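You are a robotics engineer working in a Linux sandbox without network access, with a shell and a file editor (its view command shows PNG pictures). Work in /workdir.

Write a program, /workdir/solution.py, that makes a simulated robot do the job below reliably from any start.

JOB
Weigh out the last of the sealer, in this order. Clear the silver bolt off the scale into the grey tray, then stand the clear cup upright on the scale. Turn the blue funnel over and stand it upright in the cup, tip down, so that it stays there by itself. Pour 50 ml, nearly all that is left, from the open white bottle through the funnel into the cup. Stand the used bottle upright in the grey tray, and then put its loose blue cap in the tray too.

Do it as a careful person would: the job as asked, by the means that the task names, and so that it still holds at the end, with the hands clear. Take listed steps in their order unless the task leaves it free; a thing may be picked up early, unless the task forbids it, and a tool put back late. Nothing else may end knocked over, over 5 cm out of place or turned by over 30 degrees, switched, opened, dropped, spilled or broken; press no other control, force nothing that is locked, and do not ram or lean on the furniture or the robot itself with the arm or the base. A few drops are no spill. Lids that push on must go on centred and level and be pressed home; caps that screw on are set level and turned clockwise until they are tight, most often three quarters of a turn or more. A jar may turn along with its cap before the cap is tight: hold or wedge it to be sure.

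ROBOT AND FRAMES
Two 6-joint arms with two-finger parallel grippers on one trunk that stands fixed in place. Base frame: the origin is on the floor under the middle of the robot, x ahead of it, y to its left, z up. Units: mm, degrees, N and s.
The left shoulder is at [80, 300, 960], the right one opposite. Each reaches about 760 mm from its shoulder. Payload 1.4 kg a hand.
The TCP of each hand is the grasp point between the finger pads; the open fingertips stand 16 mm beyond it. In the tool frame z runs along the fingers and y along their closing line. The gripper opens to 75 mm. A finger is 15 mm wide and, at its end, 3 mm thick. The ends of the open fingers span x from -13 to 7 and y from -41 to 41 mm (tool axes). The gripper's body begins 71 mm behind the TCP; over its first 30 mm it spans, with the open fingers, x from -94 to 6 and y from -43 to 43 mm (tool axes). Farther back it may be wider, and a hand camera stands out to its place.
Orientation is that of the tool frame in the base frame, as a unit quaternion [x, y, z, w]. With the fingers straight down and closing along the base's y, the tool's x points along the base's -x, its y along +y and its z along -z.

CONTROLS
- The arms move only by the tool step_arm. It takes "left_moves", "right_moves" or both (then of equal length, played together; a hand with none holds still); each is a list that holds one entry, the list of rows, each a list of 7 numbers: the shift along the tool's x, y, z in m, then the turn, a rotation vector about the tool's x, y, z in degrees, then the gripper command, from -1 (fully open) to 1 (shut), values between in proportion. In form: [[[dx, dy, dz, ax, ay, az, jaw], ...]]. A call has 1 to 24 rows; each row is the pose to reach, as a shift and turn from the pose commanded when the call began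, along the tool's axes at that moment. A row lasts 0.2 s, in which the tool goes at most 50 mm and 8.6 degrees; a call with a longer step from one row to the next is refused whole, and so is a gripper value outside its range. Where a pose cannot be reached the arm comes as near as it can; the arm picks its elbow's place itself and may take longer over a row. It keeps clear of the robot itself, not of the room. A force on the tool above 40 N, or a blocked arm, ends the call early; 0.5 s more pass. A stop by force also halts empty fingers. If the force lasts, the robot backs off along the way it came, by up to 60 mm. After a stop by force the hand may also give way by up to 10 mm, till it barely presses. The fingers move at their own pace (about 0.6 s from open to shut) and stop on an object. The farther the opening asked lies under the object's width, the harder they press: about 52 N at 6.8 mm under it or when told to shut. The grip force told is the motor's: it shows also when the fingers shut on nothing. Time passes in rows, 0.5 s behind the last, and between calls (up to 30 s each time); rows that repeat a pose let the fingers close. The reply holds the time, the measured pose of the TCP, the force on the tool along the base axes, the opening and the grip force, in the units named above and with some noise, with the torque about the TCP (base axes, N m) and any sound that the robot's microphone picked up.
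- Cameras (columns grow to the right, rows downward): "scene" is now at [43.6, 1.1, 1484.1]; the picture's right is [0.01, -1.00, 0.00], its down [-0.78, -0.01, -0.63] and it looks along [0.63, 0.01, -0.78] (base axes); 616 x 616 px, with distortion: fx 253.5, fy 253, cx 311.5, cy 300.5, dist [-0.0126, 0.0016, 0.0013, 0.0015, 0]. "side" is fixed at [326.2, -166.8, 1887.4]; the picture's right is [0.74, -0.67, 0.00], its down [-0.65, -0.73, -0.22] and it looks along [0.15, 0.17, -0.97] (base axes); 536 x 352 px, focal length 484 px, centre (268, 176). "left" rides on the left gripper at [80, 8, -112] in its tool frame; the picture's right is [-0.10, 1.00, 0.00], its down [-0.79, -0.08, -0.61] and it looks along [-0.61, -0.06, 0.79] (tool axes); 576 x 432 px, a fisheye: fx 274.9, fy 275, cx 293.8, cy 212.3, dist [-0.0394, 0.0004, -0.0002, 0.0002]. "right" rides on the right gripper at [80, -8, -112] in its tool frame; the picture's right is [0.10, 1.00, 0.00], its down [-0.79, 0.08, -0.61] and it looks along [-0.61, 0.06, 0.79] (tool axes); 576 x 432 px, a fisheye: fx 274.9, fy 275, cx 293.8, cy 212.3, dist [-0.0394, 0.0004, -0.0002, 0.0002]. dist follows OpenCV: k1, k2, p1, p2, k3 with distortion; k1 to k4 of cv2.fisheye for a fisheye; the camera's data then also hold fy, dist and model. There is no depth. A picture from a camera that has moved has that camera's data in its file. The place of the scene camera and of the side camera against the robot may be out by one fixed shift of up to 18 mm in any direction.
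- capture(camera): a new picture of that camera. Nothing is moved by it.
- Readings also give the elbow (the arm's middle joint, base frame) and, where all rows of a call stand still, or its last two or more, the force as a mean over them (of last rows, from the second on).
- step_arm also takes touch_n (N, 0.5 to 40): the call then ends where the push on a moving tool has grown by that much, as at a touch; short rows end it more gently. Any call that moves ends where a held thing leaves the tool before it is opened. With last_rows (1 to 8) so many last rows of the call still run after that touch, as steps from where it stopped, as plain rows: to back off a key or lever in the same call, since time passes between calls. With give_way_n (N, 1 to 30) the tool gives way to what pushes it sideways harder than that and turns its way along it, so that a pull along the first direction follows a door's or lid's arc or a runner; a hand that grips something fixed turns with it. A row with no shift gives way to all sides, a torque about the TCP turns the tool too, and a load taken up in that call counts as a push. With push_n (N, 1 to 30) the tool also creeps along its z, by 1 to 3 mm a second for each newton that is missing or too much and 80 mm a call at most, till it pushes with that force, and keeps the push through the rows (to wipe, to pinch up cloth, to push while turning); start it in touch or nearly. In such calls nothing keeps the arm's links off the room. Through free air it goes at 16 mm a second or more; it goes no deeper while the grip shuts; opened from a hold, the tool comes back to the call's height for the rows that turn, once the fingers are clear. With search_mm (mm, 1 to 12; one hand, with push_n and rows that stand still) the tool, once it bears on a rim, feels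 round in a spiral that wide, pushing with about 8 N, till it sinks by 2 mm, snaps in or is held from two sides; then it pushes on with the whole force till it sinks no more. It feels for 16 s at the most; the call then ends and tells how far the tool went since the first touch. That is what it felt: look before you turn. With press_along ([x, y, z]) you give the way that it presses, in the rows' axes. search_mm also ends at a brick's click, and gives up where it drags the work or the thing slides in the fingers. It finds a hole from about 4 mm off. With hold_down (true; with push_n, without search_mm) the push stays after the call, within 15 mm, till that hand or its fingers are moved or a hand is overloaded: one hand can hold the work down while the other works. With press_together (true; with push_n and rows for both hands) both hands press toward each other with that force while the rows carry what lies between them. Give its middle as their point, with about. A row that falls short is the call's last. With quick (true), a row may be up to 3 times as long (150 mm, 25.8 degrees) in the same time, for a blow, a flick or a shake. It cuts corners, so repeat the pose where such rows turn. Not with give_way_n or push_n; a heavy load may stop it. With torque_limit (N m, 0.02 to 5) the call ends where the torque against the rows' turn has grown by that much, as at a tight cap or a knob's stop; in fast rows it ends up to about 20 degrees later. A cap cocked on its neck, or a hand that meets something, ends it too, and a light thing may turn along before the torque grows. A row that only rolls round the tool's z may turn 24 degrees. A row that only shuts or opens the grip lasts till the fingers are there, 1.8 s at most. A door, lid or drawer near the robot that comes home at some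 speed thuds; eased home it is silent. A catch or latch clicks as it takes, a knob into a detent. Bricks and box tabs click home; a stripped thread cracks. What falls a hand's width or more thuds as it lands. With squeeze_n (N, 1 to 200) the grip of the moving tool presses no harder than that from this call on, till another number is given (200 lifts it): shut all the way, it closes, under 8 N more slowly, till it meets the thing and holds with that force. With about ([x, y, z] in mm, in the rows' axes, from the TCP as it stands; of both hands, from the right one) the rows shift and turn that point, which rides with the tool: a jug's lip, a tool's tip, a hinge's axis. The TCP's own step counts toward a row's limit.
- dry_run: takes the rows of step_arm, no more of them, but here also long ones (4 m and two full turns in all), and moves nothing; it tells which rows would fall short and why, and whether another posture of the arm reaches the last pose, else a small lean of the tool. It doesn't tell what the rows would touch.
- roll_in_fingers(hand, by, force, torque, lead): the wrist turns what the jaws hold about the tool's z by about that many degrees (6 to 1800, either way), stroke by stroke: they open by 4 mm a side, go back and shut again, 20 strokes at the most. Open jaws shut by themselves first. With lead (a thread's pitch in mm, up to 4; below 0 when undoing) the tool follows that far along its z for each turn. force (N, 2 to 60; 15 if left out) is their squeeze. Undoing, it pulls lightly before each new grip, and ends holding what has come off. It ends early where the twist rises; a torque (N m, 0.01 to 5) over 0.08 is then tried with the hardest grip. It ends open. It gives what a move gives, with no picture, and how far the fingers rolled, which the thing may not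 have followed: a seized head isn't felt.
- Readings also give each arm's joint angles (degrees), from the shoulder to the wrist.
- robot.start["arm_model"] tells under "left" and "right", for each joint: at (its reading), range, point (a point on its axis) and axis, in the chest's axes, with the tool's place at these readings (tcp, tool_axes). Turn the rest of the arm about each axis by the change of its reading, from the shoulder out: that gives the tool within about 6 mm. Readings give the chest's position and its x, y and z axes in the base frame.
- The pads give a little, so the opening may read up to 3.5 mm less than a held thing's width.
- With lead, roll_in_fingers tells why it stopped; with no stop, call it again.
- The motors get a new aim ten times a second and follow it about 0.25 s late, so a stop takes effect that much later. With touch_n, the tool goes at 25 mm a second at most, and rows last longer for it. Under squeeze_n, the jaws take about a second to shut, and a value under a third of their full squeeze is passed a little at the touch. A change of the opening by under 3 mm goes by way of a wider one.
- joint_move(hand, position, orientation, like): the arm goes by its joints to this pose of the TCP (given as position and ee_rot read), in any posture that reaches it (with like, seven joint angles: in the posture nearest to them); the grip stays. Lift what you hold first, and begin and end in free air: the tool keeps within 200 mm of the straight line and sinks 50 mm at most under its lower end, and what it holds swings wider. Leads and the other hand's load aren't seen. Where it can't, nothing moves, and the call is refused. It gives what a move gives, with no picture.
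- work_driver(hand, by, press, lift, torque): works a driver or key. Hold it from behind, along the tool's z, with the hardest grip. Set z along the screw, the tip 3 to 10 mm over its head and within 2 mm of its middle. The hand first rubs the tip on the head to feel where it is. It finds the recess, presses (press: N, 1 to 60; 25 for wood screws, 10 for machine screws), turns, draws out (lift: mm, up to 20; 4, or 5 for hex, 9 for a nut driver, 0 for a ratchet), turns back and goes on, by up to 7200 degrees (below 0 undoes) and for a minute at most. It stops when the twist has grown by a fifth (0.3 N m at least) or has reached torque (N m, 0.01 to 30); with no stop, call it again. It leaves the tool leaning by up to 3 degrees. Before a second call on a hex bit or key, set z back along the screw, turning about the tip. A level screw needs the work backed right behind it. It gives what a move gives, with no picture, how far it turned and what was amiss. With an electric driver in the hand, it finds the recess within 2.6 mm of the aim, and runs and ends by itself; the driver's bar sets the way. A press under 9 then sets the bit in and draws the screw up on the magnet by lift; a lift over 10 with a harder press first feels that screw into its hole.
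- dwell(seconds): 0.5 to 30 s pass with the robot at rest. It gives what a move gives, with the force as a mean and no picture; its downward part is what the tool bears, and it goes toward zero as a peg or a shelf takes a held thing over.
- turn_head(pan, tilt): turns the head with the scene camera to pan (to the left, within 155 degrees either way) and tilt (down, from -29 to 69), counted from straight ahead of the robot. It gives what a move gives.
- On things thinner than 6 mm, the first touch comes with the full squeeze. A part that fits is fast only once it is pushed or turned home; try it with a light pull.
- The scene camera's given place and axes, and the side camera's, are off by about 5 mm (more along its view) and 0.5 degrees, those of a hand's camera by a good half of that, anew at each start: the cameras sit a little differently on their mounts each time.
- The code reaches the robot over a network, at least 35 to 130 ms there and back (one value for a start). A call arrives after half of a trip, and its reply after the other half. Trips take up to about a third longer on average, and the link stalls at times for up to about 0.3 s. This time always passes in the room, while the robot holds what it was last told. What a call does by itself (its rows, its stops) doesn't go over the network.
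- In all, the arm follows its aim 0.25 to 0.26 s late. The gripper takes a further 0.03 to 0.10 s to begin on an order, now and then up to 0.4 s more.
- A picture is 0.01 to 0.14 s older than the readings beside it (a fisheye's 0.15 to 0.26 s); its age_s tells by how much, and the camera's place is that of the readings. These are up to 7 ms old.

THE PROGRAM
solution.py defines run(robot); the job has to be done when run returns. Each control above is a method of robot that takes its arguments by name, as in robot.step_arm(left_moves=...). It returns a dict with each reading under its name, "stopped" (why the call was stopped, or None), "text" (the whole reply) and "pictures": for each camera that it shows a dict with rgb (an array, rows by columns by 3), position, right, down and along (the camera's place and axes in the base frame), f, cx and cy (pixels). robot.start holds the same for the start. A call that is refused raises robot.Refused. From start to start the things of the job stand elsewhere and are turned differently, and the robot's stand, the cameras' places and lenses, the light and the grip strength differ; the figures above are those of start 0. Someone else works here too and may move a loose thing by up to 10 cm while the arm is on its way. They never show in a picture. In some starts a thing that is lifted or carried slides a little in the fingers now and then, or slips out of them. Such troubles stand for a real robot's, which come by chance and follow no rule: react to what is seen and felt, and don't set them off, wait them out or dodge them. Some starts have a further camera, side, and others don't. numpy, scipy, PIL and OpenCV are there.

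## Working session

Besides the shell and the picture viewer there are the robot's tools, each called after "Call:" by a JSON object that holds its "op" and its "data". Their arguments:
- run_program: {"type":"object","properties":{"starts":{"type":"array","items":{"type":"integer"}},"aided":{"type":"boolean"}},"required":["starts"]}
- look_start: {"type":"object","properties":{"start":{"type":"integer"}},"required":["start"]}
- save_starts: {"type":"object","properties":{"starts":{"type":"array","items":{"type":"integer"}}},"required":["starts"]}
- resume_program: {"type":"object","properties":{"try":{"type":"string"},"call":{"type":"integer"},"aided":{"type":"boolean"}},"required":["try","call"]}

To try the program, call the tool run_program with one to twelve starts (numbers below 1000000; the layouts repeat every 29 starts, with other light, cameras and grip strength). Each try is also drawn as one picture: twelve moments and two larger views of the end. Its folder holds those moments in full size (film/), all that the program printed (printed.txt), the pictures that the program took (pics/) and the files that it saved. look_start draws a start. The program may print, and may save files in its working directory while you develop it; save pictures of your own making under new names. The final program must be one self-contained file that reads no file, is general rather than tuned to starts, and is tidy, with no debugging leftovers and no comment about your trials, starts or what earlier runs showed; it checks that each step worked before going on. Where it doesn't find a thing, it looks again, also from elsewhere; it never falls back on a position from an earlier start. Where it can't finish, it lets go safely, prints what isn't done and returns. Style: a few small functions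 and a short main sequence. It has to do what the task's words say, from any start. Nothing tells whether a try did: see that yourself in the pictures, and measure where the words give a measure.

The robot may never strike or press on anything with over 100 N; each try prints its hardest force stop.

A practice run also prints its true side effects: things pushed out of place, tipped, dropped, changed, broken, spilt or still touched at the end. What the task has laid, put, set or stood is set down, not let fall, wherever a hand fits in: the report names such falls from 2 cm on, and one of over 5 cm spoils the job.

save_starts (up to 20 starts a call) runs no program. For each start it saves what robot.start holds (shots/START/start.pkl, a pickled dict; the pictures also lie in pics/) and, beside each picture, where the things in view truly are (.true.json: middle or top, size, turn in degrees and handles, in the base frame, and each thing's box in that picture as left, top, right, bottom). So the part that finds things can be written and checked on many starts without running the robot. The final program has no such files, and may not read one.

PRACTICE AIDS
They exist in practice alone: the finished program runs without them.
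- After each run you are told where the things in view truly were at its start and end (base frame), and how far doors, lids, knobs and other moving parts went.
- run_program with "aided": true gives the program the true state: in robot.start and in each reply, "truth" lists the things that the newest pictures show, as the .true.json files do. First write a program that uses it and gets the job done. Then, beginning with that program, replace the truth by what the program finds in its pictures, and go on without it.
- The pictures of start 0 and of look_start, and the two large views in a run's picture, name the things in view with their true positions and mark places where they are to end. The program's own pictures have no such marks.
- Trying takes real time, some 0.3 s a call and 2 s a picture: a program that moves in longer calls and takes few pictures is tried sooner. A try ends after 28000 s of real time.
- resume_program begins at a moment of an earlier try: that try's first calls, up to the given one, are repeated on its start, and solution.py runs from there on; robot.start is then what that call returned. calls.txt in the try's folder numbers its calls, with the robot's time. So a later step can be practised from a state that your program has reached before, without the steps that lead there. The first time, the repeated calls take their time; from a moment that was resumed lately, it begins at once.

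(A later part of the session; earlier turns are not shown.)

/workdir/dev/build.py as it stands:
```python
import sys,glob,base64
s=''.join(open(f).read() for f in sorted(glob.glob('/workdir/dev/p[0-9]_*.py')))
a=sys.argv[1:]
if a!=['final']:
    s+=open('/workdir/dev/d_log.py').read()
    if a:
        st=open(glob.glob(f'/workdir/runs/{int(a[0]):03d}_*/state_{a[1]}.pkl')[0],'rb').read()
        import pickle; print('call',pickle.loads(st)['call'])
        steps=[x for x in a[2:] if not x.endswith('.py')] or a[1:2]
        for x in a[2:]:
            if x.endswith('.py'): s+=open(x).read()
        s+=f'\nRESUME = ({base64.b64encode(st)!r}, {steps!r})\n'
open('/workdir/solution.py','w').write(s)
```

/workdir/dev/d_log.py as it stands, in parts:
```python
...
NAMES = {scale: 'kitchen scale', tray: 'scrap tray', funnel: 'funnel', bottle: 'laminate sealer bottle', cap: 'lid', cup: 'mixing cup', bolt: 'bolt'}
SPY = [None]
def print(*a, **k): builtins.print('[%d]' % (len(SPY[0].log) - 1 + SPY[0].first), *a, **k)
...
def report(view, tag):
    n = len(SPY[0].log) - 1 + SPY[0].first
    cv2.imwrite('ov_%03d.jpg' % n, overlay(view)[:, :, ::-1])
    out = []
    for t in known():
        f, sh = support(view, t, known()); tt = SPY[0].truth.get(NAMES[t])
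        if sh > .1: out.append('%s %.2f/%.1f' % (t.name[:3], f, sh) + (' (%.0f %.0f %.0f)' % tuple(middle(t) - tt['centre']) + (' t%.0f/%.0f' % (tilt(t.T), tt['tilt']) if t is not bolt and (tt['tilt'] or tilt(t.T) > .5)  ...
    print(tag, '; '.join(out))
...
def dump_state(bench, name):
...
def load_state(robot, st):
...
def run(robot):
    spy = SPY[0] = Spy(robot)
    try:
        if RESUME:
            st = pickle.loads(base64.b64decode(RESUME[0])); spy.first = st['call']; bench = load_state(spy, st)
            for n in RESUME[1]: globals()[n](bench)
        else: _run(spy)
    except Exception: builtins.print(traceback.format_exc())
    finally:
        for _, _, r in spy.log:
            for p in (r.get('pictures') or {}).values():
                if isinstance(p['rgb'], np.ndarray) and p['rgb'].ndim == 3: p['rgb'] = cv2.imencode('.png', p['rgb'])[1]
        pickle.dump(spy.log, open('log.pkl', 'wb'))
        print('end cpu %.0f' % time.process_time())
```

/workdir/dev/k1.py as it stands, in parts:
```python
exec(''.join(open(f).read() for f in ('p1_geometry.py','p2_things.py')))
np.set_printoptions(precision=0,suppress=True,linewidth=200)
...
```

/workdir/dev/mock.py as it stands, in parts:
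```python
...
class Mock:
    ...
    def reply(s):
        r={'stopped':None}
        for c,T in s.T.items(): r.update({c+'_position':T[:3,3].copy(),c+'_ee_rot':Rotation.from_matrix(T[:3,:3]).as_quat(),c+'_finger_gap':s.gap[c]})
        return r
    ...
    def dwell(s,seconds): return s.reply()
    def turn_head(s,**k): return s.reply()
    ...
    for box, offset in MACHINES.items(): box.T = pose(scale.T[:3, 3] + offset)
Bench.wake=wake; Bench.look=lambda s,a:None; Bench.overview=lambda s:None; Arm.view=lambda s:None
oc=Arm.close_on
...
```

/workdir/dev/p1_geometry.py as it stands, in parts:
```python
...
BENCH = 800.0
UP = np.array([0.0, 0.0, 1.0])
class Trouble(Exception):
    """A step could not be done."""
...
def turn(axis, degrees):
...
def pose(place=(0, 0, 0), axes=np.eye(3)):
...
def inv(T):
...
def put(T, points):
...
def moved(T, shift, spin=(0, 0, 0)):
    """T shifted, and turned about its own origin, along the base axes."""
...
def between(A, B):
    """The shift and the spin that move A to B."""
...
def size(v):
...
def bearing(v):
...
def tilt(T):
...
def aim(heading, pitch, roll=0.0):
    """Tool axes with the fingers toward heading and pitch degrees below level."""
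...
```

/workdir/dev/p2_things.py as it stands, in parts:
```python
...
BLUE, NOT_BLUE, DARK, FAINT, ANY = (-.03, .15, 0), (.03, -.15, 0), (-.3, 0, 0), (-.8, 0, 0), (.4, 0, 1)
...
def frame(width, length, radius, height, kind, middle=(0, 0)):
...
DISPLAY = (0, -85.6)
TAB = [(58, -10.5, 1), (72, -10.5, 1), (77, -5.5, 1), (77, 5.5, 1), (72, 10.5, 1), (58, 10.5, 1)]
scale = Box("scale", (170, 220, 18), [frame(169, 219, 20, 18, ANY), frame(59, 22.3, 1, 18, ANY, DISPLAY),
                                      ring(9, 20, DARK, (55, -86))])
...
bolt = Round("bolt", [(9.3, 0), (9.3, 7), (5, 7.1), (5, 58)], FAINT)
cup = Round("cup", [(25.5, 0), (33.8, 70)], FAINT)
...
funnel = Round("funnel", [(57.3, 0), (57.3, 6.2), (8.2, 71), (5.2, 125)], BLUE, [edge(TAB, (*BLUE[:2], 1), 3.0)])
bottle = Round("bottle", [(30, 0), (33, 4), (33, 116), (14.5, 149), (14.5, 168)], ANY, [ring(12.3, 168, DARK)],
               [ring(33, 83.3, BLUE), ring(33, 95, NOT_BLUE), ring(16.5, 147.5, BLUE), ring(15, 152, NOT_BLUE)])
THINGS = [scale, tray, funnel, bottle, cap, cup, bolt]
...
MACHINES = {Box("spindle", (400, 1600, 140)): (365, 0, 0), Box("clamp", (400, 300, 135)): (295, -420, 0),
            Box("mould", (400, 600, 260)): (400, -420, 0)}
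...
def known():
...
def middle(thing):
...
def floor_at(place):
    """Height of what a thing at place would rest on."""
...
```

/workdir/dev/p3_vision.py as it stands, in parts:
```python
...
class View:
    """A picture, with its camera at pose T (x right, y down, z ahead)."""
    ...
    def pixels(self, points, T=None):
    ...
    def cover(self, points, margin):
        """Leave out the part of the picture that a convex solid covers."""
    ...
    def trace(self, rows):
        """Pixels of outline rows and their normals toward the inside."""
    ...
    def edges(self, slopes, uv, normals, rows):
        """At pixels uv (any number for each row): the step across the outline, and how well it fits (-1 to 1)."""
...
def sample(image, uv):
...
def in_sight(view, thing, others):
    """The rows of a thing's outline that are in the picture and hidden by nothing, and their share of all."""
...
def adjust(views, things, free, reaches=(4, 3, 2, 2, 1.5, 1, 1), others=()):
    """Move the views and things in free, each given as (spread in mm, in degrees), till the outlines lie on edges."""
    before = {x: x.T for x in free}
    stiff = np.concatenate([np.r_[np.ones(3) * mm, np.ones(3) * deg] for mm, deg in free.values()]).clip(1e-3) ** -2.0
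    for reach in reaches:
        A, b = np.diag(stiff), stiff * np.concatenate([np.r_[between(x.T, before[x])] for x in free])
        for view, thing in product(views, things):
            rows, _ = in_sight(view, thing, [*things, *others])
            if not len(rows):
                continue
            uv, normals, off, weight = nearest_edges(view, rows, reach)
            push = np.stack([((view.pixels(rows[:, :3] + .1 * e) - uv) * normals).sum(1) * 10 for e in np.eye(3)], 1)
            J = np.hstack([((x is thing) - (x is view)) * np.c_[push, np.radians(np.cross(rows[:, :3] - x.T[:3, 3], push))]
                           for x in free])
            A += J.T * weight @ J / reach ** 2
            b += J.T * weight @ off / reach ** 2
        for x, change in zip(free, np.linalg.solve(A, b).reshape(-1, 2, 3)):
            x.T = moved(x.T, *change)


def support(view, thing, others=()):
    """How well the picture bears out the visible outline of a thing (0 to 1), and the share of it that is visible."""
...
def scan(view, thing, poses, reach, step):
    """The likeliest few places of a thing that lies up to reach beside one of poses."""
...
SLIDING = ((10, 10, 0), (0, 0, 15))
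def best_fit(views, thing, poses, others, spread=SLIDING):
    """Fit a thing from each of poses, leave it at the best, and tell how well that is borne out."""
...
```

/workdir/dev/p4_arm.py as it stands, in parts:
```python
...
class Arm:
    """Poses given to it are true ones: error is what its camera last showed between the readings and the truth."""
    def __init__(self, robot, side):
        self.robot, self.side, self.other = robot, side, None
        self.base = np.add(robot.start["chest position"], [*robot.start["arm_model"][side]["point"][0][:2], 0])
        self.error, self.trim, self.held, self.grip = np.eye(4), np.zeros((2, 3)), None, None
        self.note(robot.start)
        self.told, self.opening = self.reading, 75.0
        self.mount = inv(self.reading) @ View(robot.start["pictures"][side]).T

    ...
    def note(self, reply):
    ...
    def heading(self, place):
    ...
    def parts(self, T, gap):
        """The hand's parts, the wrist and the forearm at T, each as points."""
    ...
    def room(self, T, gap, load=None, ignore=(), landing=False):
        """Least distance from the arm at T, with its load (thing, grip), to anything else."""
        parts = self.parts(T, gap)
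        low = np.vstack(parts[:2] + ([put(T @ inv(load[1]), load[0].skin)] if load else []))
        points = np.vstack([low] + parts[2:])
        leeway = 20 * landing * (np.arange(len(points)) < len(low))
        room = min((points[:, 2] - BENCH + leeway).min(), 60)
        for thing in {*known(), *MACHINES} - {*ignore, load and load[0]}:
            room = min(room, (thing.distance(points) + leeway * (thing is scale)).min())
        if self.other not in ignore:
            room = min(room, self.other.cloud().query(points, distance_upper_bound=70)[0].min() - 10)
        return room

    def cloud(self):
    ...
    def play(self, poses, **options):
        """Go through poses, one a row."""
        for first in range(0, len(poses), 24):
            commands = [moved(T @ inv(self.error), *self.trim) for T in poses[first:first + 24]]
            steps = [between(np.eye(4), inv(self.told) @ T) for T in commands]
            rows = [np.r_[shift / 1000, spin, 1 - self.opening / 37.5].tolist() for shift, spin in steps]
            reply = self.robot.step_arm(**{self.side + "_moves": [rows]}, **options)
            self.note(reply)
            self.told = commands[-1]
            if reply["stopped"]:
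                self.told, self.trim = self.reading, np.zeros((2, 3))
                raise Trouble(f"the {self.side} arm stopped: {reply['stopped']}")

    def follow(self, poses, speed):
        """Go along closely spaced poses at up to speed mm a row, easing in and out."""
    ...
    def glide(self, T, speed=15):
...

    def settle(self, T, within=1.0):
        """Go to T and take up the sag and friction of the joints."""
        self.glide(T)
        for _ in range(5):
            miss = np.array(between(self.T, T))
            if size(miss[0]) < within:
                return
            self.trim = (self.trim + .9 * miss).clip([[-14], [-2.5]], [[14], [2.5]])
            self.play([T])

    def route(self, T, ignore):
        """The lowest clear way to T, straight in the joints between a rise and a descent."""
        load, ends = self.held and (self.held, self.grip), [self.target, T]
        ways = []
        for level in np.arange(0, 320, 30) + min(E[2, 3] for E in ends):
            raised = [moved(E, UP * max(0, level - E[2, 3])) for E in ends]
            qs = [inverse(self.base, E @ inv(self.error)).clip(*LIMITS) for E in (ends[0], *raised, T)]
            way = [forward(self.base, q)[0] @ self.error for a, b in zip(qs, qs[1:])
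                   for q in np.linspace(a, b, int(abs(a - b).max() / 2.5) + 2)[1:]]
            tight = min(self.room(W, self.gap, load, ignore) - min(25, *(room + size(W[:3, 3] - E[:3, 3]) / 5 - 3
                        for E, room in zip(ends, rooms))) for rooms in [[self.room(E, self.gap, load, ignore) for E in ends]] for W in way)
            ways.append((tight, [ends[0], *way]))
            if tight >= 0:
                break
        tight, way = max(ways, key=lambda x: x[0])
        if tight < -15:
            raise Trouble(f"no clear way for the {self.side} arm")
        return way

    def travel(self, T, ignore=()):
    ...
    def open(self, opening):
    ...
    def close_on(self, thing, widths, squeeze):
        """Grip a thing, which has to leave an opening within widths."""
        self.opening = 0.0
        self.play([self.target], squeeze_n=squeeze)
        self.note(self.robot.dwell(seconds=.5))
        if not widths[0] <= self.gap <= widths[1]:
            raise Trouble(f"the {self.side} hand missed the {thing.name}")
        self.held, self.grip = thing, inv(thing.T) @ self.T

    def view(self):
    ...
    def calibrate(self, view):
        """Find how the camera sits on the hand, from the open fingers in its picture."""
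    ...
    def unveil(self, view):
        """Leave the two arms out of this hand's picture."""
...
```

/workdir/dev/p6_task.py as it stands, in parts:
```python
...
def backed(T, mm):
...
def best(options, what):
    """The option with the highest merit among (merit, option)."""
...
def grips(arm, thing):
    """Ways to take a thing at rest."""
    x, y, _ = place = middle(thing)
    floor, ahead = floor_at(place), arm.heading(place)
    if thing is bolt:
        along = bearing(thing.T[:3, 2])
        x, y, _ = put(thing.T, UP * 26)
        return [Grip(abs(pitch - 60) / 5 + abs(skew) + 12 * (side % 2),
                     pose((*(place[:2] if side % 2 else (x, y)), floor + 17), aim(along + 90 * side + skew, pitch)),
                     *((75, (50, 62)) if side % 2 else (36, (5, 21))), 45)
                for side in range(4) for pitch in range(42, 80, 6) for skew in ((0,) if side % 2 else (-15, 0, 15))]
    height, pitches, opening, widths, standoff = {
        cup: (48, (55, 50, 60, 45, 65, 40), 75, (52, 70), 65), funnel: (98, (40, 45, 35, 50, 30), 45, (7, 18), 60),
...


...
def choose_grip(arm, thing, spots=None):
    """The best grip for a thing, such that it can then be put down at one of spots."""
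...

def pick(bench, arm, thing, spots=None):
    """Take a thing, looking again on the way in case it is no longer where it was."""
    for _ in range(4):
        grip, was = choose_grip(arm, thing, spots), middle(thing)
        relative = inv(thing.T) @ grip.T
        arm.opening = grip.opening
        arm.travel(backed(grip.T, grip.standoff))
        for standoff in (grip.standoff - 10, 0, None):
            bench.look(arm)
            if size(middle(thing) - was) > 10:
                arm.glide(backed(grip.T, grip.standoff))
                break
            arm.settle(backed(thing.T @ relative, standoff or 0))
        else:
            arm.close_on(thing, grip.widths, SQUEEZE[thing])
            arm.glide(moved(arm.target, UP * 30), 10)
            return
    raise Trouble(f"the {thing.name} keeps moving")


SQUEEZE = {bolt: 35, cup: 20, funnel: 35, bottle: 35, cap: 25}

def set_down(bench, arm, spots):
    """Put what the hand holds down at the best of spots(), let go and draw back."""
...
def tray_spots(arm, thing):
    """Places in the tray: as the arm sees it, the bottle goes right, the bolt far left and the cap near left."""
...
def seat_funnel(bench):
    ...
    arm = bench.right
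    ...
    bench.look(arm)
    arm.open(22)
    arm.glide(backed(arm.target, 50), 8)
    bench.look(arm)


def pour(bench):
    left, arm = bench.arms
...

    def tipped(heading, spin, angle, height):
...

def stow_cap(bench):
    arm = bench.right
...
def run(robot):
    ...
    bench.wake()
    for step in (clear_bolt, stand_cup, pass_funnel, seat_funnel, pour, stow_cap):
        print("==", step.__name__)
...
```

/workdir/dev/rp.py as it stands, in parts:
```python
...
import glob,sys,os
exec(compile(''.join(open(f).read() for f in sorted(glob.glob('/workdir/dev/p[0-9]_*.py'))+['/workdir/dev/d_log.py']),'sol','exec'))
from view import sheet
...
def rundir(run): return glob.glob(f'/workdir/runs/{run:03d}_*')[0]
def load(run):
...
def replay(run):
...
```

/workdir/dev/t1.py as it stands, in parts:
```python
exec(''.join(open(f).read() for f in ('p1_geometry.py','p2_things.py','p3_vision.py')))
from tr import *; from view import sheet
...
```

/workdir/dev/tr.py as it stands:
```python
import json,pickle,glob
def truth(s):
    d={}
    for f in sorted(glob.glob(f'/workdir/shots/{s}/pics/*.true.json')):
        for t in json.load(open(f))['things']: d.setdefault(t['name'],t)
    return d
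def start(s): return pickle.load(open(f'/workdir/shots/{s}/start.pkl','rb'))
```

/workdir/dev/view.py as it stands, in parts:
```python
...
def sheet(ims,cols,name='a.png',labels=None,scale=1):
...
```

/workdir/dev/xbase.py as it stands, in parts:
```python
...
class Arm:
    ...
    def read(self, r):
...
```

```bash
cd /workdir/dev; mkdir -p old1; cp p[0-9]_*.py old1/; python3 - <<'E'
s=open('p2_things.py').read()
s=s.replace("frame(59, 22.3, 1, 18, ANY, DISPLAY)","frame(60, 23.5, 1, 18, ANY, DISPLAY)")
open('p2_things.py','w').write(s)

s=open('p3_vision.py').read()
s=s.replace('''            A += J.T * weight @ J / reach ** 2
            b += J.T * weight @ off / reach ** 2
''','''            weight *= size(np.diff(uv, axis=0, append=uv[:1])).clip(0, 4) / (16 * reach ** 2)
            A += J.T * weight @ J
            b += J.T * weight @ off
''')
open('p3_vision.py','w').write(s)

s=open('p4_arm.py').read()
s=s.replace('''self.other.cloud().query(points, distance_upper_bound=70)[0].min() - 10)''','''self.other.cloud().query(points, distance_upper_bound=110)[0].min() - 50)''')
s=s.replace('''            if reply["stopped"]:
                self.told, self.trim = self.reading, np.zeros((2, 3))
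                raise Trouble(f"the {self.side} arm stopped: {reply['stopped']}")
''','''            if reply["stopped"] or "out of reach" in reply["text"]:
                short = size(between(self.reading, self.told))
                self.told, self.trim = self.reading, np.zeros((2, 3))
                if reply["stopped"] or (short > (12, 4)).any():
                    raise Trouble(f"the {self.side} arm stopped: {reply['stopped'] or 'out of reach'}")
            if self.held and self.gap < .5 * self.width:
                raise Trouble(f"the {self.held.name} slipped out")
''')
s=s.replace('''def settle(self, T, within=1.0):''','''def settle(self, T, within=1.5):''').replace("for _ in range(5):","for _ in range(4):")
s=s.replace('''        self.held, self.grip = thing, inv(thing.T) @ self.T
''','''        self.held, self.grip, self.width = thing, inv(thing.T) @ self.T, self.gap
''')
s=s.replace('''        self.error, self.trim, self.held, self.grip = np.eye(4), np.zeros((2, 3)), None, None
        self.note(robot.start)
        self.told, self.opening = self.reading, 75.0
''','''        self.error, self.trim = np.eye(4), np.zeros((2, 3))
        self.held, self.grip, self.width, self.opening = None, None, 0.0, 75.0
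        self.note(robot.start)
        self.told = self.checked_at = self.reading
''')
s=s.replace('''        ways = []
''','''        ways, rooms = [], [self.room(E, self.gap, load, ignore) for E in ends]
''').replace('''            tight = min(self.room(W, self.gap, load, ignore) - min(25, *(room + size(W[:3, 3] - E[:3, 3]) / 5 - 3
                        for E, room in zip(ends, rooms))) for rooms in [[self.room(E, self.gap, load, ignore) for E in ends]] for W in way)
''','''            wanted = [min(25, *(room - 3 + size(between(W, E)[0]) / 5 for E, room in zip(ends, rooms))) for W in way]
            tight = min(self.room(W, self.gap, load, ignore) - room for W, room in zip(way, wanted))
''')
open('p4_arm.py','w').write(s)
E
cat > p5_look.py <<'E'


# ---------------------------------------------------------------- keeping track of the things

SURE = {scale: .6, tray: .45, funnel: .55, bottle: .42, cap: .6, cup: .5, bolt: .4}
WHOLE_BENCH = list(product(range(300, 800, 100), range(-500, 500, 100)))


def resting(thing, place, yaw):
    """Pose of a thing at rest at place: the bolt lies, the others stand."""
    T = pose((*place[:2], BENCH if thing in (scale, tray) else floor_at((*place[:2], BENCH))), turn("z", yaw))
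    return T @ pose((-29, 0, 8.5), turn("y", 90)) if thing is bolt else T


def seated(toward, lean, yaw):
    """Pose of the funnel with its tip in the middle of the cup."""
    axes = turn("z", toward) @ turn("y", lean) @ turn("z", yaw - toward) @ turn("x", 180)
    return pose(cup.T[:3, 3] + UP, axes) @ pose(-UP * funnel.height)


def around(place, reach, step):
    return [place[:2] + d for d in product(np.arange(-reach, reach + 1, step), repeat=2)]


def search(thing, views, places):
    """Look for a thing at rest near any of places; tell whether it was found."""
    was, others = thing.T, set(known()) - {thing}
    if thing is funnel and was is not None and tilt(was) > 150:
        poses = [seated(toward, 8, bearing(was[:3, 0])) for toward in range(0, 360, 45)]
        if best_fit(views, thing, poses, others, ((8, 8, 1), 5)) > .4:
            return True
    yaws = {scale: range(-138, -40, 8), tray: np.arange(0, 180, 7.5), bolt: range(0, 360, 10), funnel: range(0, 360, 20)}
    poses = [resting(thing, place, yaw) for place in places for yaw in yaws.get(thing, [0])]
    reach, step = (25, 2.5) if thing is bolt else (49, 7) if thing in yaws else (48, 4)
    found = [T for view in views[:1 if len(places) > 30 else 3] for T in scan(view, thing, poses, reach, step)]
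    fit = best_fit(views, thing, found, others)
    print("search", thing.name, round(fit, 2), thing.T[:3, 3])
    if fit < SURE[thing]:
        thing.T = was
    return fit >= SURE[thing]


def gone(thing, views):
    """Whether the pictures show the place of a thing without it."""
    fit, share = np.array([support(view, thing, known()) for view in views]).T
    return share.max() > .45 and fit @ share / share.sum() < .7 * SURE[thing]


def align(view, things, doubt):
    """Find the true pose of a hand camera, which may be off by up to doubt degrees, from the things in its picture."""
    rows = np.vstack([in_sight(view, thing, known())[0] for thing in things])[::2]
    if len(rows) > 20:
        steps = np.arange(-round(doubt / .6), round(doubt / .6) + 1) * .6
        spins = np.array(list(product(steps, steps, np.arange(-(doubt // 2), doubt // 2 + 1) * 2))) @ view.T[:3, :3].T
        uv = np.array([view.pixels(rows[:, :3], moved(view.T, 0, spin)) for spin in spins])
        fit = view.edges(view.soft, uv, view.trace(rows)[1], rows)[1].mean(1) - .05 * size(spins) / doubt
        view.T = moved(view.T, 0, spins[fit.argmax()])
        adjust([view], things, {view: (1.5 * doubt, .4 * doubt)}, (4, 3, 2, 2, 1.5), known())


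class Bench:
    """The robot with its two arms and its cameras."""

    def __init__(self, robot):
        self.robot, self.left, self.right = robot, Arm(robot, "left"), Arm(robot, "right")
        self.left.other, self.right.other = self.right, self.left
        self.arms, self.head = (self.left, self.right), None

    def rest_pose(self, arm):
        return pose((340, arm.base[1] * 1.1, 1090), aim(-30 * np.sign(arm.base[1]), 58))

    def overview(self):
        view = View(self.robot.capture(camera="scene")["pictures"]["scene"])
        view.T = view.T if self.head is None else self.head
        for arm in self.arms:
            for part in arm.parts(arm.T, arm.gap):
                view.cover(part, 3)
        return view

    def wake(self):
        """Raise the hands, find everything, and bring the three cameras into agreement."""
        for arm in self.arms:
            rest = self.rest_pose(arm)
            arm.follow([arm.T, moved(arm.T, (-10, 0, 60)), pose((*arm.T[:2, 3] - (15, 0), 1050), aim(0, 65)), rest], 35)
        self.robot.turn_head(pan=0, tilt=55)
        top, hands = self.overview(), [arm.view() for arm in self.arms]
        for thing in THINGS[:-1]:
            if not search(thing, [top], WHOLE_BENCH):
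                raise Trouble(f"the {thing.name} was not found")
        adjust([top], known(), {top: (15, .6), **dict.fromkeys(known(), ((50, 50, 0), (0, 0, 15)))}, (2, 1.5, 1, 1))
        for arm, view in zip(self.arms, hands):
            arm.calibrate(view)
            align(arm.unveil(view), known(), 7)
        adjust([top, *hands], known(), {**dict.fromkeys([top, *hands], (8, 1)), **dict.fromkeys(known(), SLIDING)})
        drift = np.mean([(view.T @ inv(arm.mount) - arm.T)[:3, 3] for arm, view in zip(self.arms, hands)], 0) * (1, 1, 0)
        for x in (top, *hands, *known()):
            x.T = moved(x.T, -drift)
        self.head = top.T
        for arm, view in zip(self.arms, hands):
            arm.error = inv(arm.reading) @ view.T @ inv(arm.mount)
        for box, offset in MACHINES.items():
            box.T = pose(scale.T[:3, 3] + offset)
        if not search(bolt, [*hands, top], [put(scale.T, (x, y, 0)) for x in (-60, -20, 20, 60) for y in (-80, -40, 0, 40, 80)]):
            raise Trouble("the bolt was not found")

    def look(self, arm, *watched):
        """Correct the pose of a hand, of what is held and of the things it sees; the watched ones have to be there."""
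        view = arm.unveil(arm.view())
        still = [thing for thing in known() if thing not in (self.left.held, self.right.held)]
        doubt = min(3, 1 + size(between(arm.checked_at, arm.reading)) @ (.005, .03))
        align(view, still, doubt)
        for holder in self.arms:
            if holder.held:
                holder.held.T = (view.T @ inv(arm.mount) if holder is arm else holder.T) @ inv(holder.grip)
        for thing in watched:
            if gone(thing, [view]):
                views = [self.overview(), view]
                if not search(thing, views, around(middle(thing), 100, 50 if thing is bolt else 100)) and gone(thing, views):
                    raise Trouble(f"the {thing.name} is out of sight")
        adjust([view], still, {view: (1.5 * doubt, .4 * doubt), **dict.fromkeys(still, ((1, 1, 0), (0, 0, .7))),
                               **dict.fromkeys(watched, ((4, 4, 0), (0, 0, 4)))}, (2.5, 2, 1.5, 1, 1), known())
        arm.error, arm.checked_at = inv(arm.reading) @ view.T @ inv(arm.mount), arm.reading
        for holder in self.arms:
            if holder.held:
                self.check_load(holder, view)
        return view

    def check_load(self, arm, view):
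        """See how a thing sits in the fingers, where it may have slid."""
        thing, fits = arm.held, []
        for spread, reaches, doubt in (((3, 1.5), (3, 2, 1.5, 1), 0), ((25, 25), (12, 9, 6, 4, 3, 2, 1.5, 1), .06)):
            thing.T = arm.T @ inv(arm.grip)
            if thing in (funnel, bottle, cup):
                adjust([view], [thing], {thing: spread}, reaches, known())
            fits.append((support(view, thing, known())[0] - doubt, thing.T))
        thing.T = max(fits, key=lambda x: x[0])[1]
        arm.grip = inv(thing.T) @ arm.T

    def park(self):
        for arm in self.arms:
            if size(between(arm.T, self.rest_pose(arm))[0]) > 20:
                arm.travel(self.rest_pose(arm))
E
python3 - <<'E'
s=open('/workdir/dev/p6_task.py').read()
s=s.replace("floor + 17)","floor + 19)")
a=s.index("def pick("); b=s.index("SQUEEZE = ")
s=s[:a]+'''def pick(bench, arm, thing, spots=None):
    """Take a thing, looking again and again on the way in case it is no longer where it was."""
    for _ in range(4):
        grip, was = choose_grip(arm, thing, spots), middle(thing)
        relative, before = inv(thing.T) @ grip.T, backed(grip.T, grip.standoff)
        arm.opening = grip.opening
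        for move in (lambda: arm.travel(moved(before, UP * max(60, .7 * thing.height))), lambda: arm.glide(before),
                     lambda: arm.settle(thing.T @ relative, 3)):
            move()
            bench.look(arm, thing)
            if size(middle(thing) - was) > 12:
                break
        else:
            arm.settle(thing.T @ relative)
            arm.close_on(thing, grip.widths, SQUEEZE[thing])
            arm.glide(moved(arm.target, UP * 30), 10)
            return
    raise Trouble(f"the {thing.name} keeps moving")


'''+s[b:]
s=s.replace('''    arm.glide(backed(arm.target, 50), 8)
    bench.look(arm)
''','''    arm.glide(backed(arm.target, 50), 8)
    search(funnel, [bench.look(arm)], [middle(cup)])
''')
a=s.index("def pour("); b=s.index("def stow_cap")
s=s[:a]+'''def tipped(arm, axes, height):
    """Tool pose that holds the bottle with these axes and its mouth this high over the funnel's."""
    return pose(funnel.T[:3, 3] + UP * height, axes) @ pose(-UP * (bottle.height + 8)) @ arm.grip


def plan_pour(arm):
    """The axes of the level bottle and the height of its mouth that leave the arm free to tip it."""
    options = []
    for swing, spin in product(range(50, 151, 10), range(-110, -29, 10)):
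        level = aim(arm.heading(middle(funnel)) + swing, 0, spin - bearing(arm.grip[:3, 2]))
        for height in range(35, 100, 10):
            poses = [tipped(arm, tip(level, by), height + lift) for by, lift in ((26, 0), (12, 0), (-2, 0), (-25, 45))]
            reach = min(map(arm.slack, poses))
            if reach > 2 and min(arm.room(T, arm.gap, (bottle, arm.grip)) for T in poses) > 13:
                options.append((100 - height + 2 * min(reach, 10), (level, height)))
                break
    return best(options, "to pour")


def tip(axes, by):
    """A bottle's axes after tipping it further by so many degrees."""
    return Rotation.from_rotvec(turn("z", bearing(axes[:, 2]))[:, 1] * by, degrees=True).as_matrix() @ axes


def pour(bench):
    left, arm = bench.arms
    pick(bench, arm, bottle, tray_spots(arm, bottle))
    bench.look(arm)
    level, height = plan_pour(arm)
    print("pour", bearing(level[:, 2]) - arm.heading(middle(funnel)), height)
    arm.travel(tipped(arm, tip(level, -25), height + 45))
    bench.look(arm, funnel)
    arm.settle(tipped(arm, tip(level, -2), height), 2)
    arm.glide(tipped(arm, tip(level, 22), height), 2)
    arm.glide(tipped(arm, tip(level, -2), height))
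    arm.glide(tipped(arm, tip(level, -25), height + 45))


def stow_bottle(bench):
    set_down(bench, bench.right, lambda: tray_spots(bench.right, bottle))


'''+s[b:]
s=s.replace("pour, stow_cap)","pour, stow_bottle, stow_cap)")
open('/workdir/dev/p6_task.py','w').write(s)
E
cat > x_pour.py <<'E'

def xpour(bench):
    left, arm = bench.arms
    for a in bench.arms: a.checked_at, a.width = a.reading, 0
    search(funnel, [bench.overview(), bench.look(left)], [middle(cup)])
    pick(bench, arm, bottle, tray_spots(arm, bottle))
    bench.look(arm)
    level, height = plan_pour(arm)
    print("pour", bearing(level[:, 2]) - arm.heading(middle(funnel)), height)
    height = 90
    arm.travel(tipped(arm, tip(level, -25), height + 45))
    bench.look(arm, funnel)
    dump_state(bench, 'tipping')
    arm.settle(tipped(arm, tip(level, -2), height), 2)
    bench.look(arm)
    for by in [3, 1.5] + [1] * 16 + [2, 2, 2, 3, 4]:
        arm.glide(tipped(arm, tip((arm.target @ inv(arm.grip))[:3, :3], by), height))
        bench.look(arm)
        if by == 1: bench.robot.dwell(seconds=1); arm.view()
    arm.glide(tipped(arm, tip(level, -2), height))
    arm.glide(tipped(arm, tip(level, -25), height + 45))
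E
sed -i 's/Bench.look=lambda s,a:None;/Bench.look=lambda s,a,*w:None; search=lambda *a:True;/' mock.py
export OMP_NUM_THREADS=1; python3 mock.py "[0,3]" & python3 mock.py "[9,18]"; wait; python3 build.py 6 pour x_pour.py xpour stow_bottle stow_cap
```

```text
call 160Traceback (most recent call last):
  File "/workdir/dev/mock.py", line 50, in <module>
    try: run(m)
         ~~~^^^
  File "sol", line 928, in run
  File "/workdir/dev/mock.py", line 31, in wake
    for arm in self.arms: arm.follow([arm.T, moved(arm.T, (-10, 0, 60)), pose((*arm.T[:2, 3] - (15, 0), 1050), aim(0, 65)), self.rest_pose(arm)], 35)
                          ~~~~~~~~~~^^^^^^^^^^^^^^^^^^^^^^^^^^^^^^^^^^^^^^^^^^^^^^^^^^^^^^^^^^^^^^^^^^^^^^^^^^^^^^^^^^^^^^^^^^^^^^^^^^^^^^^^^^^^^^^^^
  File "sol", line 477, in follow
  File "sol", line 462, in play
KeyError: 'text'
Traceback (most recent call last):
  File "/workdir/dev/mock.py", line 50, in <module>
    try: run(m)
         ~~~^^^
  File "sol", line 928, in run
  File "/workdir/dev/mock.py", line 31, in wake
    for arm in self.arms: arm.follow([arm.T, moved(arm.T, (-10, 0, 60)), pose((*arm.T[:2, 3] - (15, 0), 1050), aim(0, 65)), self.rest_pose(arm)], 35)
                          ~~~~~~~~~~^^^^^^^^^^^^^^^^^^^^^^^^^^^^^^^^^^^^^^^^^^^^^^^^^^^^^^^^^^^^^^^^^^^^^^^^^^^^^^^^^^^^^^^^^^^^^^^^^^^^^^^^^^^^^^^^^
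  File "sol", line 477, in follow
  File "sol", line 462, in play
KeyError: 'text'
```

```bash
cd /workdir/dev; sed -i "s/r={'stopped':None}/r={'stopped':None,'text':''}/" mock.py
sed -i "s/^    search(funnel, \[bench.overview/    bolt.T = resting(bolt, (578, -325), -5)\n&/" x_pour.py
export OMP_NUM_THREADS=1; python3 mock.py "[0,3]" & python3 mock.py "[9,18]"; wait; python3 build.py 6 pour x_pour.py xpour stow_bottle stow_cap
```

```text
0 r:bolt p48 w13 r23 s32 -> r20 s39[-18.  -0.]; l:cup p45 w61 r51 s45 -> r51 s36; l:funnel p40 w12 r60 s73 r:funnel p14 w6 r24 s50 -> r21 s48; -> r33 s50; r:bottle p26 w64 r31 s26 pour 80 65 -> r29 s62[ 36. -16.]; TROUBLE no room or no reach for the right hand to move the cap 70 536 8s
9 l:bolt p48 w13 r23 s33 -> r22 s73; r:bolt p48 w56 r23 s38 -> r21 s65[18.  0.]; l:cup p55 w61 r52 s42 -> r51 s47; l:funnel p40 w12 r60 s63 r:funnel p14 w6 r23 s50 -> r20 s47; -> r34 s54; r:bottle p26 w64 r31 s28 pour 70 55 -> r19 s61[-54.   0.]; r:cap p65 w32 r21 s63 -> r7 s49[54. 32.]; 97 704 12s
18 l:bolt p54 w13 r14 s27 -> r22 s48; r:bolt p42 w56 r24 s22 -> r16 s39[-18. -16.]; l:cup p50 w61 r52 s48 -> r51 s35; l:funnel p40 w12 r60 s73 r:funnel p14 w6 r25 s50 -> r23 s47; -> r33 s38; r:bottle p30 w64 r40 s25 pour 120 85 -> r13 s70[-18.  32.]; r:cap p55 w32 r22 s69 -> r8 s50[ 54. -16.]; 98 707 13s
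3 r:bolt p48 w13 r23 s61 -> r21 s71[18. -0.]; l:cup p55 w61 r52 s39 -> r51 s46; l:funnel p40 w12 r60 s53 r:funnel p14 w6 r24 s50 -> r22 s47; -> r33 s69; r:bottle p22 w64 r21 s16 pour 50 55 -> r23 s46[-36.  -0.]; r:cap p60 w32 r22 s48 -> r5 s69[54. 32.]; 83 612 21s
call 160
```

Call:
{"op": "resume_program", "data": {"try": "006_start3", "call": 160, "aided": true}}

```text
start 3: the program ran to its end; ended at 380 s after 156 calls; force stops 0; side effects: none; picture: runs/007_start3/film.png
truly, at the start (base frame, mm): bolt middle [544.0, -66.0, 827.0], turned -9.0 degrees; scrap tray middle [562.0, -365.0, 822.0], turned 72.0 degrees; mixing cup middle [360.0, 130.0, 835.0], turned -90.0 degrees; kitchen scale pan top [538.0, 0.0, 818.0], turned -90.0 degrees; funnel middle [500.0, 190.0, 862.0], turned -90.0 degrees; laminate sealer bottle middle [309.0, -224.0, 884.0], turned -108.0 degrees; lid middle [360.0, -80.0, 808.0], turned -90.0 degrees; thick router burr middle [600.0, 415.0, 833.0], turned -90.0 degrees; burr stand middle [600.0, 430.0, 815.0], turned -90.0 degrees; slim router burr middle [600.0, 445.0, 833.0], turned -90.0 degrees; kitchen scale tare button middle [434.0, -55.0, 819.0], slid to -0.0 (shut 0.0, open 2.0); medium router burr middle [600.0, 475.0, 833.0], turned -90.0 degrees; toggle clamp lever middle [679.0, -347.0, 917.0], turned to -0.0 degrees (shut 0.0, open 62.0); kitchen scale middle [520.0, 0.0, 809.0], turned -90.0 degrees; spindle tool middle [740.0, 91.0, 867.0], turned 0.0 degrees; black router burr middle [740.0, -69.0, 850.0], turned 0.0 degrees
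truly, at the end (base frame, mm): bolt middle [564.0, -352.0, 813.0], turned -7.0 degrees; scrap tray middle [560.0, -365.0, 822.0], turned 72.0 degrees; mixing cup middle [530.0, -6.0, 853.0], turned -94.0 degrees; kitchen scale pan top [538.0, 0.0, 818.0], turned -90.0 degrees; funnel middle [525.0, 10.0, 884.0], turned 90.0 degrees; laminate sealer bottle middle [546.0, -401.0, 888.0], turned 177.0 degrees; lid middle [360.0, -80.0, 808.0], turned -90.0 degrees; toggle clamp lever middle [679.0, -347.0, 917.0], turned to -0.0 degrees (shut 0.0, open 62.0); carbon offcut middle [765.0, -529.0, 911.0], turned -90.0 degrees; toggle clamp arm middle [818.0, -347.0, 916.0], turned to 0.0 degrees (shut -1.0, open 100.0); kitchen scale tare button middle [434.0, -55.0, 819.0], slid to -0.0 (shut 0.0, open 2.0); thick router burr middle [600.0, 415.0, 833.0], turned -90.0 degrees; carbon helmet shell middle [877.0, -338.0, 981.0], turned -90.0 degrees; slim router burr middle [600.0, 445.0, 833.0], turned -90.0 degrees; burr stand middle [600.0, 430.0, 815.0], turned -90.0 degrees; medium router burr middle [600.0, 475.0, 833.0], turned -90.0 degrees
truly, parts that move: kitchen scale tare button slides from 0 (shut) to 2 (open) mm: -0 at the start, -0 to -0 on the way, -0 at the end; toggle clamp lever turns from 0 (shut) to 62 (open) degrees: -0 at the start, -0 to -0 on the way, -0 at the end; toggle clamp arm turns from -1 (shut) to 100 (open) degrees: 0 at the start, 0 to 0 on the way, 0 at the end
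ook r err [ 9.4 -1.3 -1.1] [-1.6  1.5  1.2] gap 64.0 sca 0.85/0.6 (3 -2 -0); tra 0.71/0.7 (6 -5 1); bot 0.63/0.4 (4 1 3) t107/108; bol 0.03/1.0 (14 26 -2)
[280] look r err [ 9.4 -1.5 -1.1] [-1.6  1.4  1.4] gap 63.8 sca 0.85/0.6 (3 -2 -0); tra 0.71/0.7 (6 -5 1); bot 0.62/0.4 (4 1 3) t108/109; bol 0.04/1.0 (14 26 -2)
[286] look r err [ 9.5 -1.9 -0.9] [-1.6  1.4  1.3] gap 63.8 sca 0.83/0.6 (3 -2 -0); tra 0.72/0.7 (6 -5 1); bot 0.63/0.4 (5 0 3) t109/110; bol 0.05/1.0 (14 26 -2)
[292] look r err [ 9.5 -1.7 -0.3] [-1.6  1.5  1.3] gap 63.8 sca 0.83/0.6 (3 -2 -0); tra 0.71/0.8 (6 -5 1); bot 0.58/0.4 (4 1 4) t111/113; bol 0.07/1.0 (14 26 -2)
[295] look r err [ 9.5 -1.7 -0.6] [-1.5  1.5  1.2] gap 63.8 sca 0.83/0.5 (3 -2 -0); tra 0.72/0.8 (6 -5 1); bot 0.56/0.4 (4 1 3) t112/114; bol 0.04/1.0 (14 26 -2)
[298] look r err [ 9.9 -1.6 -0.5] [-1.5  1.5  1.2] gap 63.8 sca 0.83/0.5 (3 -2 -0); tra 0.72/0.8 (6 -5 1); bot 0.51/0.4 (4 1 3) t114/116; bol 0.03/1.0 (14 26 -2)
[301] look r err [10.1 -1.5 -0.7] [-1.6  1.5  1.4] gap 63.8 sca 0.77/0.5 (3 -2 -0); tra 0.71/0.9 (6 -5 1); bot 0.53/0.4 (4 1 2) t117/119; bol 0.07/1.0 (14 26 -2)
[304] look r err [10.3 -1.7 -0.6] [-1.7  1.2  1.3] gap 63.8 sca 0.78/0.5 (3 -2 -0); tra 0.72/0.9 (6 -5 1); bot 0.51/0.4 (3 1 3) t120/124; bol 0.05/1.0 (14 26 -2)
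[306] == stow_bottle cpu 15
[309] look r err [ 5.7 -4.7 -1.2] [-0.1  0.1  1.6] gap 63.8 tra 0.89/0.4 (6 -4 1); bot 0.62/0.4 (3 -5 2) t2/6; bol 0.04/0.9 (14 25 -2)
[316] look r err [ 8.6 -4.7 -2.8] [-0.2 -0.1  2. ] gap 75.0 tra 0.62/0.8 (7 -5 1); bot 0.55/0.8 (10 -3 -1)
[316] == stow_cap cpu 16
Traceback (most recent call last):
  File "solution.py", line 1007, in run
    for n in RESUME[1]: globals()[n](bench)
                        ~~~~~~~~~~~~^^^^^^^
  File "solution.py", line 995, in g
    dump_state(bench, f.__name__); return f(bench, *a, **k)
                                          ~^^^^^^^^^^^^^^^^
  File "solution.py", line 922, in stow_cap
    pick(bench, arm, cap, tray_spots(arm, cap))
    ~~~~^^^^^^^^^^^^^^^^^^^^^^^^^^^^^^^^^^^^^^^
  File "solution.py", line 768, in pick
    grip, was = choose_grip(arm, thing, spots), middle(thing)
                ~~~~~~~~~~~^^^^^^^^^^^^^^^^^^^
  File "solution.py", line 758, in choose_grip
    return best(options, f"for the {arm.side} hand to move the {thing.name}")
  File "solution.py", line 711, in best
    raise Trouble(f"no room or no reach {what}")
<run_path>.Trouble: no room or no reach for the right hand to move the cap

[316] end cpu 26
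```

```bash
cd /workdir/dev; head -14 ../runs/007_start3/printed.txt | cut -c1-250
python3 - <<'E'
s=open('d_log.py').read()
s=s.replace("    out = []\n","    out = []; FITS[n] = (view.T, np.packbits(view.open), {t.name: t.T for t in known()})\n").replace("SPY = [None]","SPY = [None]; FITS = {}")
s=s.replace("        pickle.dump(spy.log, open('log.pkl', 'wb'))","        pickle.dump(spy.log, open('log.pkl', 'wb')); pickle.dump((spy.first, FITS), open('fits.pkl', 'wb'))")
open('d_log.py','w').write(s)
E
cat > r4.py <<'E'
exec(open('rp.py').read()); exec(open('x_pour.py').read())
VS={}
def report(view,tag): VS[len(SPY[0].log)-1]=(view.lens,view.T,view.open,scale.T,tilt(bottle.T))
L=load(7); st=pickle.load(open(rundir(6)+'/state_pour.pkl','rb'))
sp=replay(7); print=lambda *a,**k:None
xpour(load_state(sp,st))
for n in list(VS):
    if L[n+1][0]=='dwell' and L[n+3][0]=='capture': VS[n+3]=(L[n+3][2]['pictures']['right'],*VS[n][1:])
pickle.dump(VS,open('/workdir/dev/views7.pkl','wb'))
ims=[];lab=[]
for n,(lens,T,op,S,t) in sorted(VS.items()):
    if t<60: continue
    v=View(lens); v.T=T
    y,x=np.mgrid[14:-14:-1/3,-33:33:1/3]
    ims.append(sample(lens['rgb'],v.pixels(put(S,np.dstack([x+DISPLAY[0],y+DISPLAY[1],18+0*x]))))); lab.append('%d %.1f'%(n,t))
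sheet([np.pad(i,((20,0),(0,0),(0,0))) for i in ims],8,labels=lab)
E
OMP_NUM_THREADS=1 python3 r4.py
```

```text
[163] look l err [ 4.2 -0.7 -2.6] [-0.9  2.   1.2] gap 45.5 sca 0.41/1.0; tra 0.72/1.0 (7 -6 1); fun 0.41/0.6 (5 -13 3) t174/172; bot 0.50/1.0 (4 3 0); cap 0.27/1.0 (3 -0 -0); cup 0.19/0.8 (3 -1 0); bol 0.22/0.6 (14 27 -2)
[166] look r err [3.1 0.6 1.7] [-0.6 -1.8 -0.3] gap 74.8 sca 0.62/0.4 (2 -1 -0); tra 0.93/0.1 (7 -6 1); fun 0.46/1.0 (8 -9 -3) t172/172; bot 0.50/0.5 (3 2 0); cup 0.26/0.8 (4 -2 0)
[169] look r err [4.5 1.5 1.5] [-0.5 -1.7 -0.5] gap 74.8 sca 0.62/0.4 (2 -1 -0); tra 0.60/0.4 (7 -6 1); fun 0.34/0.4 (7 -9 -3) t172/172; bot 0.48/1.0 (3 2 0); cup 0.25/0.9 (4 -2 0)
[172] look r err [4.3 2.1 2.1] [-0.1 -1.2 -0.7] gap 74.8 sca 0.52/0.4 (2 -1 -0); tra 0.66/0.3 (7 -6 1); fun 0.19/0.3 (7 -9 -3) t172/172; bot 0.60/0.5 (4 1 0); cup 0.19/0.6 (4 -2 0)
[180] look r err [5.2 1.4 3.7] [ 1.  -1.  -0.9] gap 64.3 sca 0.60/0.4 (2 -2 -0); tra 0.61/0.3 (7 -6 1); fun 0.24/0.4 (7 -9 -3) t172/172; bot 0.54/0.4 (5 -0 3) t3/2; cup 0.17/0.6 (4 -2 0)
[180] pour 59.99999999999999 55
[183] look r err [ 4.4 -4.1 -0.9] [-0.9  1.1  0.2] gap 64.3 sca 0.84/0.8 (3 -2 -0); fun 0.61/0.5 (5 -9 -3) t172/172; bot 0.58/0.4 (2 -3 3) t66/67; cup 0.80/0.7 (4 -2 0)
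[183] == tipping cpu 5
[187] look r err [ 6.3 -2.7 -0.6] [-1.3  1.2  0.7] gap 64.3 sca 0.84/0.7 (3 -2 -0); tra 0.53/0.4 (7 -6 1); bot 0.62/0.4 (3 -0 3) t89/90; cup 0.44/0.3 (4 -1 0); bol 0.10/0.5 (14 27 -2)
[190] look r err [ 6.9 -1.8  0.7] [-1.6  1.1  1.1] gap 64.3 sca 0.86/0.7 (3 -2 -0); tra 0.59/0.4 (7 -6 1); bot 0.62/0.4 (3 0 4) t93/93; cup 0.81/0.2 (4 -1 0); bol 0.03/1.0 (14 27 -2)
[193] look r err [ 7.3 -1.8  0.5] [-1.6  1.1  1.2] gap 64.3 sca 0.85/0.7 (3 -2 -0); tra 0.59/0.5 (7 -6 1); bot 0.63/0.4 (4 1 4) t94/94; cup 0.75/0.2 (4 -1 0); bol 0.02/1.0 (14 27 -2)
[196] look r err [ 7.6 -1.6  0.3] [-1.7  1.2  1.3] gap 64.3 sca 0.85/0.7 (3 -2 -0); tra 0.63/0.5 (7 -5 1); bot 0.66/0.4 (4 1 3) t95/95; cup 0.71/0.1 (4 -1 0); bol 0.07/1.0 (14 27 -2)
[202] look r err [ 7.6 -1.5 -0.3] [-1.7  1.3  1.3] gap 64.3 sca 0.85/0.7 (3 -2 -0); tra 0.62/0.5 (7 -5 1); bot 0.65/0.4 (4 1 4) t96/96; cup 0.83/0.1 (4 -1 0); bol 0.09/1.0 (14 27 -2)
[208] look r err [ 7.7 -1.4 -0.3] [-1.7  1.3  1.2] gap 64.3 sca 0.85/0.7 (3 -2 -0); tra 0.64/0.5 (6 -5 1); bot 0.66/0.4 (3 1 4) t97/97; cup 0.10/0.1 (4 -1 0); bol 0.04/1.0 (14 27 -2)
```

View /workdir/dev/a.png

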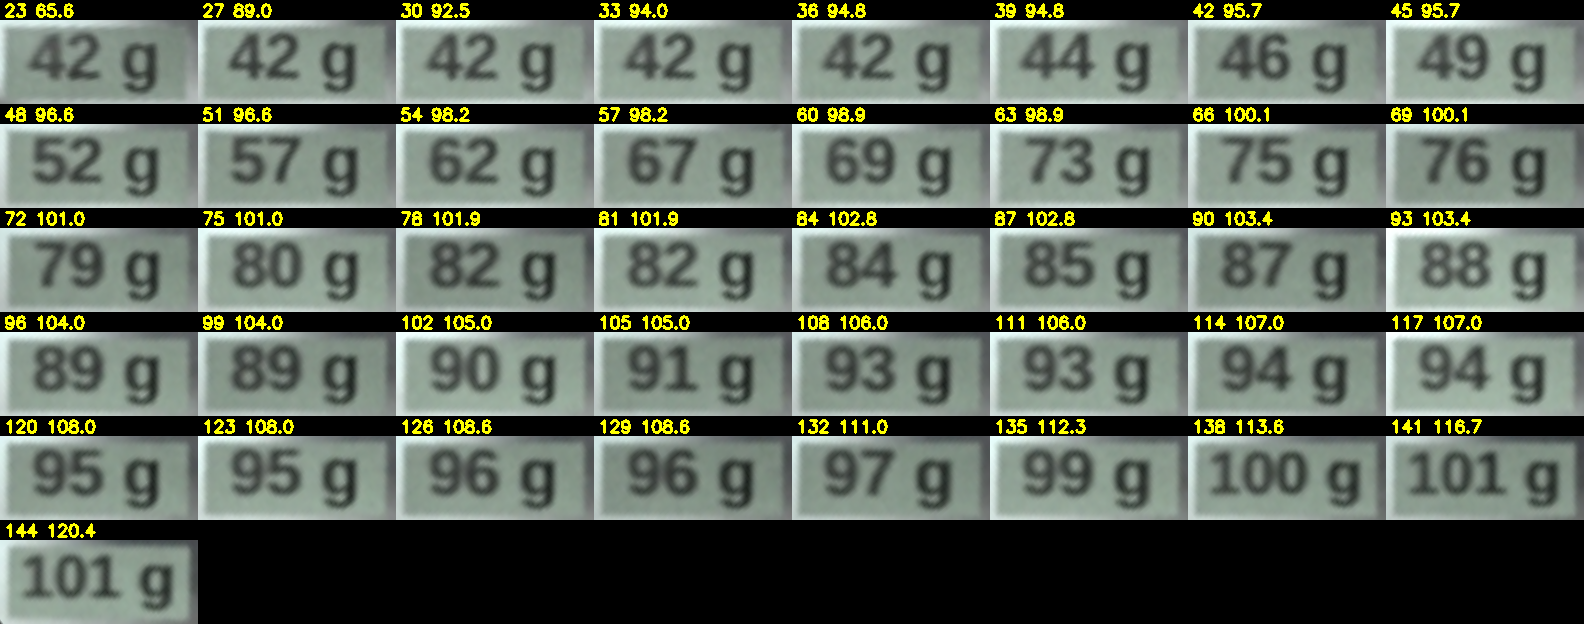

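```bash
cd /workdir/dev; cat > x_spill.py <<'E'

def xspill(bench):
    left, arm = bench.arms
    for a in bench.arms: a.checked_at, a.width = a.reading, 0
    bolt.T = resting(bolt, (568, -354), -7)
    pick(bench, arm, bottle)
    level, height = plan_pour(arm)
    arm.travel(moved(tipped(arm, tip(level, -25), 90), (-100, -190, 0)))
    arm.glide(moved(tipped(arm, tip(level, 36), 90), (-100, -190, 0)))
    print(bench.robot.dwell(seconds=6)['text'][-300:], tilt(bottle.T))
E
python3 build.py 6 pour x_spill.py xspill
```

```text
call 160
```

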